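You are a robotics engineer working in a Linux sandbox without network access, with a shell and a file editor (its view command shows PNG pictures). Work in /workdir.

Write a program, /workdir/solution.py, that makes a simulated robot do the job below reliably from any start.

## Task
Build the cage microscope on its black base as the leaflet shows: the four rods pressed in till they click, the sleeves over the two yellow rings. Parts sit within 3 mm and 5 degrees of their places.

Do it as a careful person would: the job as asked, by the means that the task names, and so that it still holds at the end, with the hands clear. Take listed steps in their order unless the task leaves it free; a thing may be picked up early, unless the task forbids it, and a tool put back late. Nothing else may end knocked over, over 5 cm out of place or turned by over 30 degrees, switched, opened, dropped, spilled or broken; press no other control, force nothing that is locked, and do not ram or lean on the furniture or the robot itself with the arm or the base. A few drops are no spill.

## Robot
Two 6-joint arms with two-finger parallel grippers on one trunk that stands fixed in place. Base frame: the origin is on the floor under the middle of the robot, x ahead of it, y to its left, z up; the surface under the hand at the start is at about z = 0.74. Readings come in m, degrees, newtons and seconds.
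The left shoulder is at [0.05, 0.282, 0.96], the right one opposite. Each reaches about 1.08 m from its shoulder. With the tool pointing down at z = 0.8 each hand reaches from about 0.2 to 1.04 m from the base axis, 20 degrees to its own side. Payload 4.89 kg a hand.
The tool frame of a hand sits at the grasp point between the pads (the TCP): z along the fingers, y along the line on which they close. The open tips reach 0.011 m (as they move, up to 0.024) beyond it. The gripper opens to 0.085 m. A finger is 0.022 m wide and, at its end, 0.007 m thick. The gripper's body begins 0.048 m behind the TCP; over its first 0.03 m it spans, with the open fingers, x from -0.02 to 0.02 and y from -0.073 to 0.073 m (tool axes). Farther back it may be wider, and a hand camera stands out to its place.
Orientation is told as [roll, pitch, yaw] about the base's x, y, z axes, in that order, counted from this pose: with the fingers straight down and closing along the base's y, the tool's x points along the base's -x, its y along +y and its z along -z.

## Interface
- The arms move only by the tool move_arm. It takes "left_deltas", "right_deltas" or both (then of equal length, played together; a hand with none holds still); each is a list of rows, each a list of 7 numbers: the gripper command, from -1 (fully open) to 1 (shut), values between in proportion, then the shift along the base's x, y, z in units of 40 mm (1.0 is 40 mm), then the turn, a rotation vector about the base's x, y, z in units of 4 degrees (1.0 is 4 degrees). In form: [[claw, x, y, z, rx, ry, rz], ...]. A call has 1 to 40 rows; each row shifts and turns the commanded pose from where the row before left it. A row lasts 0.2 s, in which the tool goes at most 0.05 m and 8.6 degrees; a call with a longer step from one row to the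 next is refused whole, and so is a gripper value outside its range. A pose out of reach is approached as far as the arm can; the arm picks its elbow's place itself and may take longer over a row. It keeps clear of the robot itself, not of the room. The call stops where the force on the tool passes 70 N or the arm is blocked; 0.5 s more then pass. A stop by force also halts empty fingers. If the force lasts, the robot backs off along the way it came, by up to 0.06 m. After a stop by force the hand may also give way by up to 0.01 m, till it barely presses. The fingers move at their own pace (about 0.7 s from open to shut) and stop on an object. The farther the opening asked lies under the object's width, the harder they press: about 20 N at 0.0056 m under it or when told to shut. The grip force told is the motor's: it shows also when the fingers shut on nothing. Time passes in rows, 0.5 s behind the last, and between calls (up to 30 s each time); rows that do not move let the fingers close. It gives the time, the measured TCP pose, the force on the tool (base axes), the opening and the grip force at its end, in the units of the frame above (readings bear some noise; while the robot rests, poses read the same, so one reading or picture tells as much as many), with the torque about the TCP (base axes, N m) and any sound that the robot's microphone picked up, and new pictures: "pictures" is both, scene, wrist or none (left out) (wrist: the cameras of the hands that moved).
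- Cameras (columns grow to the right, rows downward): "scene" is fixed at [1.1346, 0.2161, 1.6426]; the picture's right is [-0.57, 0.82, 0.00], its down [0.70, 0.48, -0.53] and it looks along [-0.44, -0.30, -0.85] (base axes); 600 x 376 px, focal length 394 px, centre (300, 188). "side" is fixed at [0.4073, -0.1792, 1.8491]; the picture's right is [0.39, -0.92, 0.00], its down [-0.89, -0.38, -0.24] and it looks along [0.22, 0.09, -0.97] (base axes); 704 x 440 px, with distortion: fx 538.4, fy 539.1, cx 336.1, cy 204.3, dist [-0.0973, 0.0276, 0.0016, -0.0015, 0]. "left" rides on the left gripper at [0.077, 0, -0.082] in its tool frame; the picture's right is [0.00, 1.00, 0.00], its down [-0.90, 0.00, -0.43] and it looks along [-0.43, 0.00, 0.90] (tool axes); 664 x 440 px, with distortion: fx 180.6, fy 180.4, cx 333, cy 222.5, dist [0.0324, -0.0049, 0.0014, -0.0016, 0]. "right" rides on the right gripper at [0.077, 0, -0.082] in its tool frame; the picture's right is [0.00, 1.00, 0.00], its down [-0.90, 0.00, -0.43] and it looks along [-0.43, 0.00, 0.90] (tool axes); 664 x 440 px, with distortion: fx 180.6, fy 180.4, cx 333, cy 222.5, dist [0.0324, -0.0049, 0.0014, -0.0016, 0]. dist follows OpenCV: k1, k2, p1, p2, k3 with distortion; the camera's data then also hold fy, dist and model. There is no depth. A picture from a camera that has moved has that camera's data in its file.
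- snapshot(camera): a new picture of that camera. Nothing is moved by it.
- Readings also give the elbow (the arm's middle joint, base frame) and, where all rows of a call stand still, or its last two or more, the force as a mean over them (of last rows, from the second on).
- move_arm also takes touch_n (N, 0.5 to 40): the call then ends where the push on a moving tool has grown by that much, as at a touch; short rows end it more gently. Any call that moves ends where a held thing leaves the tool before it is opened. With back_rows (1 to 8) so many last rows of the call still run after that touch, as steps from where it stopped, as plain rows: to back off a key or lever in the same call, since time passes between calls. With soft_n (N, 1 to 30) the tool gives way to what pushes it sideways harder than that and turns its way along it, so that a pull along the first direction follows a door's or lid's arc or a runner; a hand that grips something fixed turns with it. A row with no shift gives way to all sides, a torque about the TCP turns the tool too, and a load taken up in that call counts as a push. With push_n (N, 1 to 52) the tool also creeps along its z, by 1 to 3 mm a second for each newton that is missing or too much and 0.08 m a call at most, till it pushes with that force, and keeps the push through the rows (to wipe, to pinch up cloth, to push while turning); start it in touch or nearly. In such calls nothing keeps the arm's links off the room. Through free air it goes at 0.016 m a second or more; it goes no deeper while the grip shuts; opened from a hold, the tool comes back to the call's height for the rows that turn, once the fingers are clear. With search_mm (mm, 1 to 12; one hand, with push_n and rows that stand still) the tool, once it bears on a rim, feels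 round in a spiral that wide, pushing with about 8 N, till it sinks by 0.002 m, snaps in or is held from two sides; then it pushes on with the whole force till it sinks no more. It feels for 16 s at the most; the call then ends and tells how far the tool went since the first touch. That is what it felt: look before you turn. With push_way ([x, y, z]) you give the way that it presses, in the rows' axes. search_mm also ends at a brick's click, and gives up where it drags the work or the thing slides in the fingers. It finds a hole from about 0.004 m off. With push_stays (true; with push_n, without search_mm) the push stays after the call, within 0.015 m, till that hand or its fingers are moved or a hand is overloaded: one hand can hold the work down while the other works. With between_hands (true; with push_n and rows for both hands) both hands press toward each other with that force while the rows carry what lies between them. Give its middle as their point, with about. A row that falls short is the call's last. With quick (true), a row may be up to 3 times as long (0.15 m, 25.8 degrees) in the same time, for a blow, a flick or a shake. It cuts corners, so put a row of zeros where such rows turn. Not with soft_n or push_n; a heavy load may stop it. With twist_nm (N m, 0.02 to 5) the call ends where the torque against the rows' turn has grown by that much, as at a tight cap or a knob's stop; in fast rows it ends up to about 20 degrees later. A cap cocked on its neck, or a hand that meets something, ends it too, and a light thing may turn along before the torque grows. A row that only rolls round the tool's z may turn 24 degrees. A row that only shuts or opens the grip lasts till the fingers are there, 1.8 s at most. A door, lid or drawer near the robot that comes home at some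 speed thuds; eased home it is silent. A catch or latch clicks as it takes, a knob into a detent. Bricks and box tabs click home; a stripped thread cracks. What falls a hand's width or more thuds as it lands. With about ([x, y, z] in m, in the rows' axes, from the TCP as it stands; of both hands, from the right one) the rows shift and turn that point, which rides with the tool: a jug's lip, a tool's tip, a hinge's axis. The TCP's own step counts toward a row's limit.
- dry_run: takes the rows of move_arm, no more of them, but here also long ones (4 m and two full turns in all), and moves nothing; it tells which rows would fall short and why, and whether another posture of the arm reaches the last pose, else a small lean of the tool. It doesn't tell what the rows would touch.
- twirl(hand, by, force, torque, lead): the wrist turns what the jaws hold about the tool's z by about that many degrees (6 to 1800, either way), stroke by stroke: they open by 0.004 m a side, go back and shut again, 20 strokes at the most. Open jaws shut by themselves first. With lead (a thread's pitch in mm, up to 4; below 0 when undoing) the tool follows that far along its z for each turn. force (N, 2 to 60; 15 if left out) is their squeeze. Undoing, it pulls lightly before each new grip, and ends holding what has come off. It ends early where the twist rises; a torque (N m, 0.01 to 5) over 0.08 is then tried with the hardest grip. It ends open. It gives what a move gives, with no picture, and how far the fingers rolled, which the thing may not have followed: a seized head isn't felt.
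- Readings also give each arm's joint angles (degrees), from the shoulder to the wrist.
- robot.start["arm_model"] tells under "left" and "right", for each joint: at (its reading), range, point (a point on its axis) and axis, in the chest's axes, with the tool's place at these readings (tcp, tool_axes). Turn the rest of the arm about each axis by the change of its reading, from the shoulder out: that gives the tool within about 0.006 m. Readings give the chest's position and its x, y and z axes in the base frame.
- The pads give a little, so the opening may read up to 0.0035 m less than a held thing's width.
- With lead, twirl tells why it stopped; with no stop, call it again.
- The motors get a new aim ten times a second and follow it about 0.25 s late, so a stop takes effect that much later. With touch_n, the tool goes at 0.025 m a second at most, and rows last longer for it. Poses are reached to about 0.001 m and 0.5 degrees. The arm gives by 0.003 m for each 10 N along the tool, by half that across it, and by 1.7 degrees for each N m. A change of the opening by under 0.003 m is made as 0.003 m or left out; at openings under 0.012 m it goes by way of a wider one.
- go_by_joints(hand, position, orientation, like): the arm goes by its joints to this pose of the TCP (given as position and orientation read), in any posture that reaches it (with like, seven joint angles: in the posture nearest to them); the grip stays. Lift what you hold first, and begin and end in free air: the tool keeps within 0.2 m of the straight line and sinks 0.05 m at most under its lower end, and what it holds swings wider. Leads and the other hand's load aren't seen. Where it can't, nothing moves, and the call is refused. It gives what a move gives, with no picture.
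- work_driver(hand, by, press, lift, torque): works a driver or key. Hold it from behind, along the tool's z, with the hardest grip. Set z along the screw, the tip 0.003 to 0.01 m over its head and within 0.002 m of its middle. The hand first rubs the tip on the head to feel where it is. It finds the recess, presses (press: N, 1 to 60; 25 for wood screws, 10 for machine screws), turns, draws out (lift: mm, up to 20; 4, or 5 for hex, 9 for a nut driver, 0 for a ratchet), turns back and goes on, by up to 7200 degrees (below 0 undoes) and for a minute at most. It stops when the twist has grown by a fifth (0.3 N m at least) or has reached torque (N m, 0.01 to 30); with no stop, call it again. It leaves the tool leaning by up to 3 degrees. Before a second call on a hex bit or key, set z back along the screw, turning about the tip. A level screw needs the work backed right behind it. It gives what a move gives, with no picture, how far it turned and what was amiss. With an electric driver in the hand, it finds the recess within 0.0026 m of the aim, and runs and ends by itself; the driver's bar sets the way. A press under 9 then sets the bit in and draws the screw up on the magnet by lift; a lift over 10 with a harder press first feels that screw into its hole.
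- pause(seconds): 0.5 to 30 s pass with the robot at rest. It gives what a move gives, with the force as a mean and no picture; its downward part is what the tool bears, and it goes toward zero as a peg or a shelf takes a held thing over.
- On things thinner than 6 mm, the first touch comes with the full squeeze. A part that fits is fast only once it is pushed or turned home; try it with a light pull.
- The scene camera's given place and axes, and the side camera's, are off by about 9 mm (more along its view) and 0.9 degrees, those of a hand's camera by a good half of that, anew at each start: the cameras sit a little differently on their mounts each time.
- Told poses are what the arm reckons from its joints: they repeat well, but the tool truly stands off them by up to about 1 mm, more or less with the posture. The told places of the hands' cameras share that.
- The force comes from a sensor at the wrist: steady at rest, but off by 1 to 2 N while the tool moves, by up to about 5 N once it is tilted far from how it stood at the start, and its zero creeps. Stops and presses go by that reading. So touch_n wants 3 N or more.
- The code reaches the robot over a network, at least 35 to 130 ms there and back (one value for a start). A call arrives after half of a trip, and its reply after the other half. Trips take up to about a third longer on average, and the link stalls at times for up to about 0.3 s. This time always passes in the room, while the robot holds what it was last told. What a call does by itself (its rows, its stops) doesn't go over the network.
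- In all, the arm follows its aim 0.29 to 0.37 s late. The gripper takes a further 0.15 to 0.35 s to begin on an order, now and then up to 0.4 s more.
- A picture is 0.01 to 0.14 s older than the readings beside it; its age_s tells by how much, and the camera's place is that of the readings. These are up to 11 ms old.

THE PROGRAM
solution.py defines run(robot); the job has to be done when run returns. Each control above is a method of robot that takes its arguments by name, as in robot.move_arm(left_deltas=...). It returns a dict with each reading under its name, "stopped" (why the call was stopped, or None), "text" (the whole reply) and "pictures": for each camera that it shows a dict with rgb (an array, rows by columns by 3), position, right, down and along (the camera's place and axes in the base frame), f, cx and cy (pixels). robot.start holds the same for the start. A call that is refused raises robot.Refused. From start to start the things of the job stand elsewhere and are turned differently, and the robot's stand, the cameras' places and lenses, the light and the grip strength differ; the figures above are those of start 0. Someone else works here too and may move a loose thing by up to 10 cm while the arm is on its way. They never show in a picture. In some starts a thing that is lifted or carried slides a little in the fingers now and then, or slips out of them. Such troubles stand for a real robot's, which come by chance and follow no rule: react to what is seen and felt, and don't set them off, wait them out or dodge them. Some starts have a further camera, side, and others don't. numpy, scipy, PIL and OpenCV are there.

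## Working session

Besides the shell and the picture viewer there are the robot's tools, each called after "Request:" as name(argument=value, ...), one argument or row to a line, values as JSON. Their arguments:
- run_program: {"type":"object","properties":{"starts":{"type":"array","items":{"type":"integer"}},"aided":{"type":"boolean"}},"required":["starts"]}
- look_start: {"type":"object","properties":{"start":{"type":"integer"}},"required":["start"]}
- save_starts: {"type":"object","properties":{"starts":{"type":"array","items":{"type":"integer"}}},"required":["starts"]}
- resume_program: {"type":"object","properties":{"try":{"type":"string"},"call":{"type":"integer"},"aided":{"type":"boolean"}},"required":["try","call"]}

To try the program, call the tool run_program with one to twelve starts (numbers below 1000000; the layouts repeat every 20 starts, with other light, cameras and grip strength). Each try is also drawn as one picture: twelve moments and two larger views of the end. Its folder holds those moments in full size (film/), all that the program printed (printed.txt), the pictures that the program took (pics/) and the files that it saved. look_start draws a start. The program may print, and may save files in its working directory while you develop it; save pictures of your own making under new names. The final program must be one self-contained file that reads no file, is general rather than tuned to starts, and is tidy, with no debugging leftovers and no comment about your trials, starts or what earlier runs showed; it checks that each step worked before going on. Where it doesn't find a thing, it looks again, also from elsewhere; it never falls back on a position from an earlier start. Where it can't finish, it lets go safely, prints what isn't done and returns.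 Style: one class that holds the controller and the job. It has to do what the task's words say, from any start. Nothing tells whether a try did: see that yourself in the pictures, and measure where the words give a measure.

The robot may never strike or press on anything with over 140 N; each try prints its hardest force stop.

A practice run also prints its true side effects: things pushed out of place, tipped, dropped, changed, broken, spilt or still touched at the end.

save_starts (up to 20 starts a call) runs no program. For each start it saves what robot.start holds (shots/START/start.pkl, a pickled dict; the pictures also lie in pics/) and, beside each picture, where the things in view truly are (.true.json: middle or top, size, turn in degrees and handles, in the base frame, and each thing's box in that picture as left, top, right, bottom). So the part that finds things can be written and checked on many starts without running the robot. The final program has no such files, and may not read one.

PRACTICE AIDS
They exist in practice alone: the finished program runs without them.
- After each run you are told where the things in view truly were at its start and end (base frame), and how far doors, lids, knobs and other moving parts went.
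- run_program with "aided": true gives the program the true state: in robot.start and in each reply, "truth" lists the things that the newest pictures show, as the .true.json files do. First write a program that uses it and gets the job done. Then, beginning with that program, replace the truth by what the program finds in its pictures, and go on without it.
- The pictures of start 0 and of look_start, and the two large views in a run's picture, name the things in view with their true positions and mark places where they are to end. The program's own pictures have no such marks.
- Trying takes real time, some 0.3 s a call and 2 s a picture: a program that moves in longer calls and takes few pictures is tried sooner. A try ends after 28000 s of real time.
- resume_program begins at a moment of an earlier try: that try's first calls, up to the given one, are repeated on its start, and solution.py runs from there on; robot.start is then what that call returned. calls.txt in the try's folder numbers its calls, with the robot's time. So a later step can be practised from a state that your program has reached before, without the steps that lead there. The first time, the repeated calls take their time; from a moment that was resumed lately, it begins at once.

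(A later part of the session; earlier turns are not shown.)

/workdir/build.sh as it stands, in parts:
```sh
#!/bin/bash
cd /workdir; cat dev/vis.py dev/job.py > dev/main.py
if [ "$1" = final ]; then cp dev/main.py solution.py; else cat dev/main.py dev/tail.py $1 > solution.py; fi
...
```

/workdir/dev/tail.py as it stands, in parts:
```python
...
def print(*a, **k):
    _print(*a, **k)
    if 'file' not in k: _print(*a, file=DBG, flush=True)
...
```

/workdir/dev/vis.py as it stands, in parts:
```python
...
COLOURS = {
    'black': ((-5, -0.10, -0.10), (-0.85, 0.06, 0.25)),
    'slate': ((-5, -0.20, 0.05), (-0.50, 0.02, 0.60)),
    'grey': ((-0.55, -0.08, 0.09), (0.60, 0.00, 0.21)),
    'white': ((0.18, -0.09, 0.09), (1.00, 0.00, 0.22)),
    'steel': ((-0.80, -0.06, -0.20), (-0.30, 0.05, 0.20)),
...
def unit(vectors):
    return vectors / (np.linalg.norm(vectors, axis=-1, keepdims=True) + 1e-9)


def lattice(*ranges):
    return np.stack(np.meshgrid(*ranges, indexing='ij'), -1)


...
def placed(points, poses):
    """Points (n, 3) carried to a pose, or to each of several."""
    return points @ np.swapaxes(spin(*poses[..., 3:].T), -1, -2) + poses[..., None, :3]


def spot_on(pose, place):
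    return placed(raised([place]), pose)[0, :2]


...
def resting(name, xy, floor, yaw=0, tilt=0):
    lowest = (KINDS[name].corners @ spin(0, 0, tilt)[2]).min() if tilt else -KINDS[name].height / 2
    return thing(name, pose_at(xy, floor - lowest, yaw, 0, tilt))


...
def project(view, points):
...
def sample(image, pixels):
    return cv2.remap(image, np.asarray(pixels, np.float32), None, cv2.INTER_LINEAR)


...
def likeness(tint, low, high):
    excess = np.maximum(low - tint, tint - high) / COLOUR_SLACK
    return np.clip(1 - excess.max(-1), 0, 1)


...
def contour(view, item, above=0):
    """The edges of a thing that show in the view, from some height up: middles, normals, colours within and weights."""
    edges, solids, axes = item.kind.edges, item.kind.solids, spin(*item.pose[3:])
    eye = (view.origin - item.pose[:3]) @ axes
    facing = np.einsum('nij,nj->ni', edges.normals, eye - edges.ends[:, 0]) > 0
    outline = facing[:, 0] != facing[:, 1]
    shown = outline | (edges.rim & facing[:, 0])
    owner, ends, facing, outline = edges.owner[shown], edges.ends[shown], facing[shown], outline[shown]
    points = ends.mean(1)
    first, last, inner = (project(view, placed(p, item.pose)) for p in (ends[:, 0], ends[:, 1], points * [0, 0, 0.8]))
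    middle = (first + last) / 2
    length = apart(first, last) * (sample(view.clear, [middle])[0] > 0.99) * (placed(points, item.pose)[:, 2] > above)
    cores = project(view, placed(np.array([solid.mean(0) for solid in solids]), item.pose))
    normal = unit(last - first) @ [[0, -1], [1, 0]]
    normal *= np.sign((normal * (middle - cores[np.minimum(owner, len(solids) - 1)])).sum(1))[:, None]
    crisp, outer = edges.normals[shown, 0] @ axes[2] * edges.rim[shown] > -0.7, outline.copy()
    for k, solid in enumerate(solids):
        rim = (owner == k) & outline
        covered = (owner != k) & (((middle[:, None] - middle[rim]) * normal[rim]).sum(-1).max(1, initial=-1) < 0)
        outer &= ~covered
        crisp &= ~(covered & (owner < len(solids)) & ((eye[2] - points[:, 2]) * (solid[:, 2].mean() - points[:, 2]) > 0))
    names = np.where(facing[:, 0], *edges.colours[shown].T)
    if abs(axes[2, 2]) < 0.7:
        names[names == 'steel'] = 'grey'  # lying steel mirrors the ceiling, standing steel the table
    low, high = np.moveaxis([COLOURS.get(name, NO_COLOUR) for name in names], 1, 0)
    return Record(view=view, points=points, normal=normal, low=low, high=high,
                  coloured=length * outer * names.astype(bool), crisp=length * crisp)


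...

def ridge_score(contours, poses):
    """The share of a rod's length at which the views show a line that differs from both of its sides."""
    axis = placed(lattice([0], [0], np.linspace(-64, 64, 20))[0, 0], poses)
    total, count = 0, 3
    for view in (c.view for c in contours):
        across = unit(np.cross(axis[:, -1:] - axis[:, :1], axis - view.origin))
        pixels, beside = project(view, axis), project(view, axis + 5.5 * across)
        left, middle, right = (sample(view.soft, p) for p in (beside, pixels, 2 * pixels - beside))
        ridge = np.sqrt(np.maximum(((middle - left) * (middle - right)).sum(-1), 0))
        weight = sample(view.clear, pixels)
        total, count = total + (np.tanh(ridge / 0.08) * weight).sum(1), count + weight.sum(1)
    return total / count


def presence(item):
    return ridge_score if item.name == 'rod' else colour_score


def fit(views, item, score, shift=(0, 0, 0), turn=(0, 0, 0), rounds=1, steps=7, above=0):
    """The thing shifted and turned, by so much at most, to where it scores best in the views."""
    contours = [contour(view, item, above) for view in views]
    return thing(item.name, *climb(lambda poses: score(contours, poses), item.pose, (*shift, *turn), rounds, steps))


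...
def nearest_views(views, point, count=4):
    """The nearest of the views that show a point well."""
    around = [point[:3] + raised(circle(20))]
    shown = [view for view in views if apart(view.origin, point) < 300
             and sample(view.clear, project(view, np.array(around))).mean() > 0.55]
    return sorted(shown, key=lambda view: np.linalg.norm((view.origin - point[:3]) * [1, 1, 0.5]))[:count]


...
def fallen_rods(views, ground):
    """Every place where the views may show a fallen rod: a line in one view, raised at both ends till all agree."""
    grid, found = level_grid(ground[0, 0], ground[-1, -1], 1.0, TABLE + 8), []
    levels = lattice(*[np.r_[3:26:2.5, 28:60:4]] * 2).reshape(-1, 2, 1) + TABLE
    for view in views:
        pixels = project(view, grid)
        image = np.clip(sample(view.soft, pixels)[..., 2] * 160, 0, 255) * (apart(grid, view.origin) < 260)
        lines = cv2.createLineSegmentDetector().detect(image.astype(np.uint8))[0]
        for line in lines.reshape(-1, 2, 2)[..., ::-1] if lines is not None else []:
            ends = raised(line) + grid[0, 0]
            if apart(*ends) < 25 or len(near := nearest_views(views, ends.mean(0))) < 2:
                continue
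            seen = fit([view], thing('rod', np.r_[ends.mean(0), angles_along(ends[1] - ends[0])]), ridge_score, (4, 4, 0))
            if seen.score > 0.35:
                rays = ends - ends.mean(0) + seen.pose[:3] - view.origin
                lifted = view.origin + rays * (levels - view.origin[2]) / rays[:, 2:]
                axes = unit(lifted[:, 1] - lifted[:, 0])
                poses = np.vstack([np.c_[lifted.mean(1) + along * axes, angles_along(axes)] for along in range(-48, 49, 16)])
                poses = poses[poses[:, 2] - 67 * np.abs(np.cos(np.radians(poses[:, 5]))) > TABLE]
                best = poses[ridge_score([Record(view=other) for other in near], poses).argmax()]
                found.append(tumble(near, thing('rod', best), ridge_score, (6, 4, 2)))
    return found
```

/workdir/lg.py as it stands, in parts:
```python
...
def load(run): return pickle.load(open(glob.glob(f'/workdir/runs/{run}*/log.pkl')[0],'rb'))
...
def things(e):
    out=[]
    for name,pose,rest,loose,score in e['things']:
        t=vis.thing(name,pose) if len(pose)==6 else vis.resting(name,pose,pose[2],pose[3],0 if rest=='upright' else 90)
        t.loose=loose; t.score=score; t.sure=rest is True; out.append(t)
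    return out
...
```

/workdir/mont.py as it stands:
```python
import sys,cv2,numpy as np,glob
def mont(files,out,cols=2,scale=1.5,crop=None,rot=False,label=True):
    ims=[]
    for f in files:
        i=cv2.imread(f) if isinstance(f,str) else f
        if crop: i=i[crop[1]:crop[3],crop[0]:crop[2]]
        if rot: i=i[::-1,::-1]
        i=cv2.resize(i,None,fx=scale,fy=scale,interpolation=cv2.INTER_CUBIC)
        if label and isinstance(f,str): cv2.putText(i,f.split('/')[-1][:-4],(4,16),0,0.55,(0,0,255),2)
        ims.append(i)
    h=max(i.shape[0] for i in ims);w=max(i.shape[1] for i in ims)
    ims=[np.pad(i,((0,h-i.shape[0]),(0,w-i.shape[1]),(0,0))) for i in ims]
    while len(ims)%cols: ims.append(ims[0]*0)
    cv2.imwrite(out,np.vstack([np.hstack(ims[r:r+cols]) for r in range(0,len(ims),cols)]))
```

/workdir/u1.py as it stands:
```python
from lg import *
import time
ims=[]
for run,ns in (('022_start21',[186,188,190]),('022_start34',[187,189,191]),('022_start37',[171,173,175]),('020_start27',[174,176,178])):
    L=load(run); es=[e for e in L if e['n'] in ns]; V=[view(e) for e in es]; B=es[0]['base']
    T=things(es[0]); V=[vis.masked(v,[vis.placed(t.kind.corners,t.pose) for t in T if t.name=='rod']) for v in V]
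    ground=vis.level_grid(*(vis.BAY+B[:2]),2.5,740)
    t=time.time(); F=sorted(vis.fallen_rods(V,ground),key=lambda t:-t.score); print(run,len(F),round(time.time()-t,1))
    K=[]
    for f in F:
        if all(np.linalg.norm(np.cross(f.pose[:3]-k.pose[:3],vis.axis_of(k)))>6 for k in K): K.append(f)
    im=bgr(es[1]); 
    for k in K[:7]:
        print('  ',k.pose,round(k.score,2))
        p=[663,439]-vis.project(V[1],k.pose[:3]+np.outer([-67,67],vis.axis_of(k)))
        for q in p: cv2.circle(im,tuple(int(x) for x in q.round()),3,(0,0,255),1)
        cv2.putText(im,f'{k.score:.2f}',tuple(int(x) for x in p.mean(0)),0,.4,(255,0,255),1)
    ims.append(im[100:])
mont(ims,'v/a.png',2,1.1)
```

View /workdir/v/a.png

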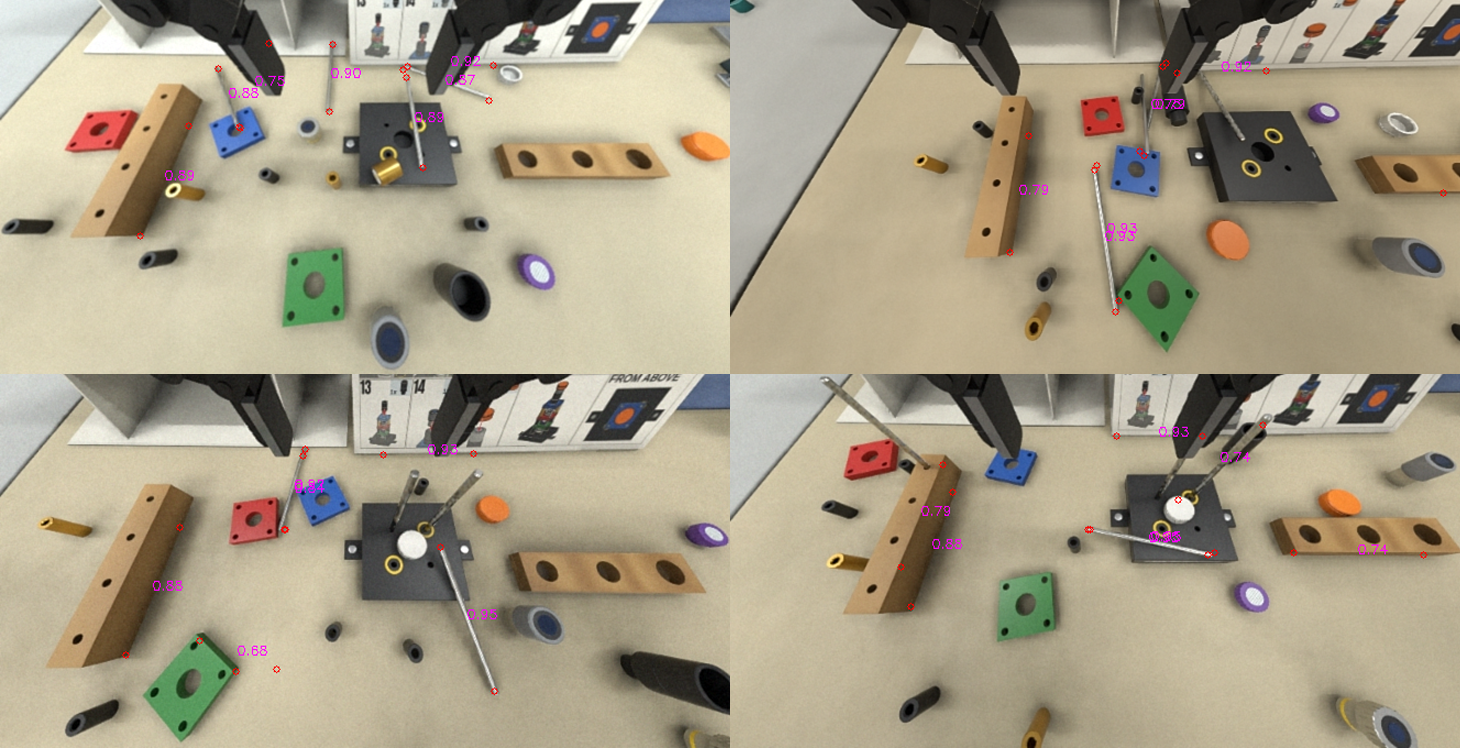

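```bash
cd /workdir && python3 - <<'E'
s=open('dev/vis.py').read()
a=s.index('def ridge_score'); b=s.index('def presence')
s=s[:a]+'''def ridge_score(contours, poses):
    """The share of a rod's length at which the views show a steel line, less the share at which it runs on beyond."""
    stations = np.r_[-84, -78, -72, np.linspace(-64, 64, 18), 72, 78, 84]
    axis = placed(lattice([0], [0], stations)[0, 0], poses)
    way, inside = unit(axis[:, -1:] - axis[:, :1]), np.abs(stations) < 67
    total, count = 0, 3
    for view in (c.view for c in contours):
        pixels = project(view, axis)
        across = project(view, axis + unit(np.cross(way, axis - view.origin))) - pixels
        left, right, *middles = (sample(view.soft, pixels + d * across) for d in (-5.5, 5.5, -1.7, 0, 1.7))
        ridge = np.mean([np.tanh(np.sqrt(np.maximum(((m - left) * (m - right)).sum(-1), 0)) / 0.07) for m in middles], 0)
        steely = np.maximum(likeness(sample(view.tint, pixels), *COLOURS['grey']), np.abs(way[..., 2]))
        weight = sample(view.clear, pixels)
        total, count = total + (ridge * steely * weight) @ np.where(inside, 1, -2), count + weight @ inside
    return total / count


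'''+s[b:]
s=s.replace("            if seen.score > 0.35:\n","            if seen.score > 0.15:\n")
s=s.replace("""first, last, inner = (project(view, placed(p, item.pose)) for p in (ends[:, 0], ends[:, 1], points * [0, 0, 0.8]))""","""first, last = (project(view, placed(ends[:, k], item.pose)) for k in (0, 1))""")
open('dev/vis.py','w').write(s)
E
export OMP_NUM_THREADS=1 OPENBLAS_NUM_THREADS=1; sed -i 's/K\[:7\]/K[:6]/' u1.py; python3 u1.py
cat > u2.py <<'E'
from lg import *
for run in ('020_start20','020_start27','020_start37','019_start21','020_start28','020_start34','020_start26'):
    L=load(run); E=[e for e in L if e['tag'][-1:]==['survey'] and e['n']<48 and e['hand']=='left']; e1=[e for e in L if e['n']>48][0]
    V=[view({**e,'mount':[x for x in L if x['n']>48 and x['hand']=='left'][0]['mount']}) for e in E]
    T=things(e1); rack=[t for t in T if t.name=='rack'][0]
    def sc(V): 
        out=[]
        for h in vis.RACK_HOLES:
            r=vis.resting('rod',vis.spot_on(rack.pose,h),vis.RACK_FLOOR); near=vis.nearest_views(V,r.pose)
            out.append(vis.fit(near,r,vis.ridge_score,(3,3,0),rounds=2).score if near else -9)
        return np.round(out,2).tolist()
    print(run,sc(V),'pick',[sc([view(e) for e in es]) for es in (lambda p:[p[0:2],p[4:6]])([e for e in L if e['tag']==['pick_rod']])], 'later',sc([view(e) for e in L if e['tag'][-1:] in(['survey'],['look_round']) and e['n']>170][:4]))
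E
python3 u2.py
```

```text
022_start21 22 3.1
   [ 690.2 -185.6  764.     1.4  -11.3   89.6] 0.85
   [ 768.7 -251.6  737.4 -116.4    4.2   92.2] 0.65
   [ 803.8 -241.1  746.3   91.1   -0.7   87. ] 0.57
   [709.1  11.3 800.7 -49.7   4.3  39.6] 0.52
   [642.1   5.7 803.9   0.1   3.  153.5] 0.42
   [787.5 -69.6 745.3  -0.   -1.3  87.3] 0.39
022_start34 37 5.3
   [582.2 166.1 743.1   7.4   1.5  88.7] 0.81
   [736.4   9.3 759.3   1.6   1.3 103.2] 0.55
   [794.9 -26.6 772.9 -85.    2.4 103.1] 0.54
   [737.7  94.  742.9 -19.5  -9.1  90.6] 0.54
   [729.7  96.  773.4 160.9   3.  115.6] 0.52
   [731.9 105.6 748.6  -4.8   0.2  95.1] 0.51
022_start37 21 3.4
   [695.7 -69.4 759.5  17.    0.3  76.3] 0.85
   [909.  -19.7 752.1 -84.8  -1.1  94.1] 0.56
   [ 707.9  -65.1  771.6 -169.9    3.3  110.5] 0.51
   [856.6 132.2 741.1 172.6  -2.2  90.9] 0.46
   [812.  114.8 788.5 143.3  -6.5 140.5] 0.43
   [854.6 127.5 749.5 -10.9   0.7  83.2] 0.41
020_start27 16 2.5
   [ 728.4 -131.1  763.3 -101.5   -3.3   89.7] 0.87
   [ 909.7 -177.4  742.6  -94.3    5.1   84.5] 0.57
   [ 895.7 -173.8  766.5  105.4   -0.8   63.7] 0.57
   [ 793.  -193.5  816.9  131.9    0.   175.7] 0.41
   [ 892.8 -117.   764.3  113.3    7.    96.2] 0.28
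   [ 725.2 -217.8  771.9  158.6    3.9   59.9] 0.23
020_start20 [0.6, 0.72, 0.69, 0.69] pick [[0.7, 0.47, 0.51, 0.63], [0.39, 0.27, 0.59, 0.48]] later [-9, -9, -9, -9]
020_start27 [0.55, 0.67, 0.67, 0.59] pick [[0.6, 0.47, 0.45, 0.53], [0.43, 0.3, 0.6, 0.53]] later [0.17, 0.18, 0.23, 0.55]
020_start37 [0.64, 0.7, 0.66, 0.7] pick [[0.71, 0.45, 0.57, 0.55], [0.37, 0.32, 0.65, 0.52]] later [-9, -9, -9, -9]
019_start21 [0.61, 0.58, 0.53, 0.63] pick [[0.65, 0.41, 0.56, 0.62], [0.45, 0.3, 0.54, 0.57]] later [0.24, 0.22, 0.17, 0.15]
020_start28 [0.69, 0.69, 0.61, 0.57] pick [[0.76, 0.5, 0.46, 0.57], [0.36, 0.33, 0.69, 0.58]] later [-9, -9, -9, -9]
020_start34 [0.57, 0.64, 0.55, 0.64] pick [[0.67, 0.46, 0.51, 0.66], [0.45, 0.3, 0.5, 0.57]] later [-9, -9, -9, -9]
020_start26 [0.58, 0.64, 0.54, 0.66] pick [[0.61, 0.5, 0.43, 0.48], [0.38, 0.3, 0.65, 0.62]] later [0.25, 0.19, 0.19, 0.12]
```

```bash
cd /workdir && export OMP_NUM_THREADS=1 OPENBLAS_NUM_THREADS=1; cat > u3.py <<'E'
from lg import *
np.set_printoptions(precision=2)
R={('022_start21',(186,188,190)):[(783.8,-69.9,743,1.1,0,90),(693,-185.5,763,1.7,0,90),(739.9,75.2,748.6,31.9,0,96.7),(763.5,-244.6,743,63,0,90),(628.2,118.2,739.9,-177.6,1.4,87.8),(798.6,-259.8,743.5,-91.4,0,88.3)],
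('022_start34',(187,189,191)):[(582.2,166.1,743.1,7.4,0,90),(736.4,9.3,759.3,1.6,1.3,103.2),(737.7,94,743,-19.5,0,90),(731.9,105.6,748.6,-4.8,0.2,95.1),(629.3,266.1,740.9,179.6,0,90)],
('022_start37',(171,173,175)):[(695.7,-69.4,759.5,17,0.3,76.3),(856.6,130,743,172.6,0,90),(908.1,-64.9,745.1,-90.4,5.3,88.8)]}
for (run,ns),ps in R.items():
    L=load(run); V=[view(e) for e in L if e['n'] in ns]
    for p in ps:
        ax=vis.placed(vis.lattice([0],[0],np.linspace(-60,60,20))[0,0],np.array(p,float)); o=[]
        for v in V:
            px=vis.project(v,ax)[None]; k=vis.sample(v.clear,px)[0]>.9
            o.append(np.median(vis.sample(v.tint,px)[0][k],0) if k.sum()>4 else None)
        print(run[-2:],p[:3],*o)
E
python3 u3.py
```

```text
21 (783.8, -69.9, 743) [-0.4  -0.01  0.02] [-0.35 -0.01  0.04] [-0.34 -0.02  0.04]
21 (693, -185.5, 763) [-0.08 -0.03  0.11] [ 0.01 -0.04  0.11] [ 0.28 -0.04  0.15]
21 (739.9, 75.2, 748.6) [-0.49 -0.01  0.01] [-0.35 -0.01  0.02] [-0.47 -0.01  0.02]
21 (763.5, -244.6, 743) [-0.16 -0.    0.01] [-0.23 -0.01  0.03] [-0.12 -0.    0.01]
21 (628.2, 118.2, 739.9) [-1.1   0.15 -0.26] [-1.07  0.16 -0.27] [-1.21  0.16 -0.28]
21 (798.6, -259.8, 743.5) [-0.32 -0.01  0.01] [-0.36 -0.01  0.02] [-0.37 -0.    0.  ]
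34 (582.2, 166.1, 743.1) [-0.31 -0.04  0.1 ] [-0.01 -0.04  0.13] [-0.23 -0.04  0.11]
34 (736.4, 9.3, 759.3) [-0.12 -0.02  0.07] [-0.19 -0.02  0.08] [-0.01 -0.03  0.12]
34 (737.7, 94, 743) [-0.24 -0.03  0.1 ] [-0.28 -0.03  0.1 ] [ 0.13 -0.05  0.15]
34 (731.9, 105.6, 748.6) [-0.27 -0.03  0.09] [-0.28 -0.03  0.1 ] [ 0.04 -0.05  0.15]
34 (629.3, 266.1, 740.9) [-1.13  0.16 -0.28] [-0.86  0.15 -0.25] [-1.02  0.17 -0.29]
37 (695.7, -69.4, 759.5) [ 0.19 -0.04  0.15] [ 0.29 -0.04  0.15] [ 0.3  -0.05  0.16]
37 (856.6, 130, 743) [-0.19 -0.04  0.12] [-0.2  -0.03  0.07] [-0.2  -0.03  0.1 ]
37 (908.1, -64.9, 745.1) [-0.32 -0.01  0.  ] [-0.23 -0.01  0.01] [-0.25 -0.01 -0.  ]
```

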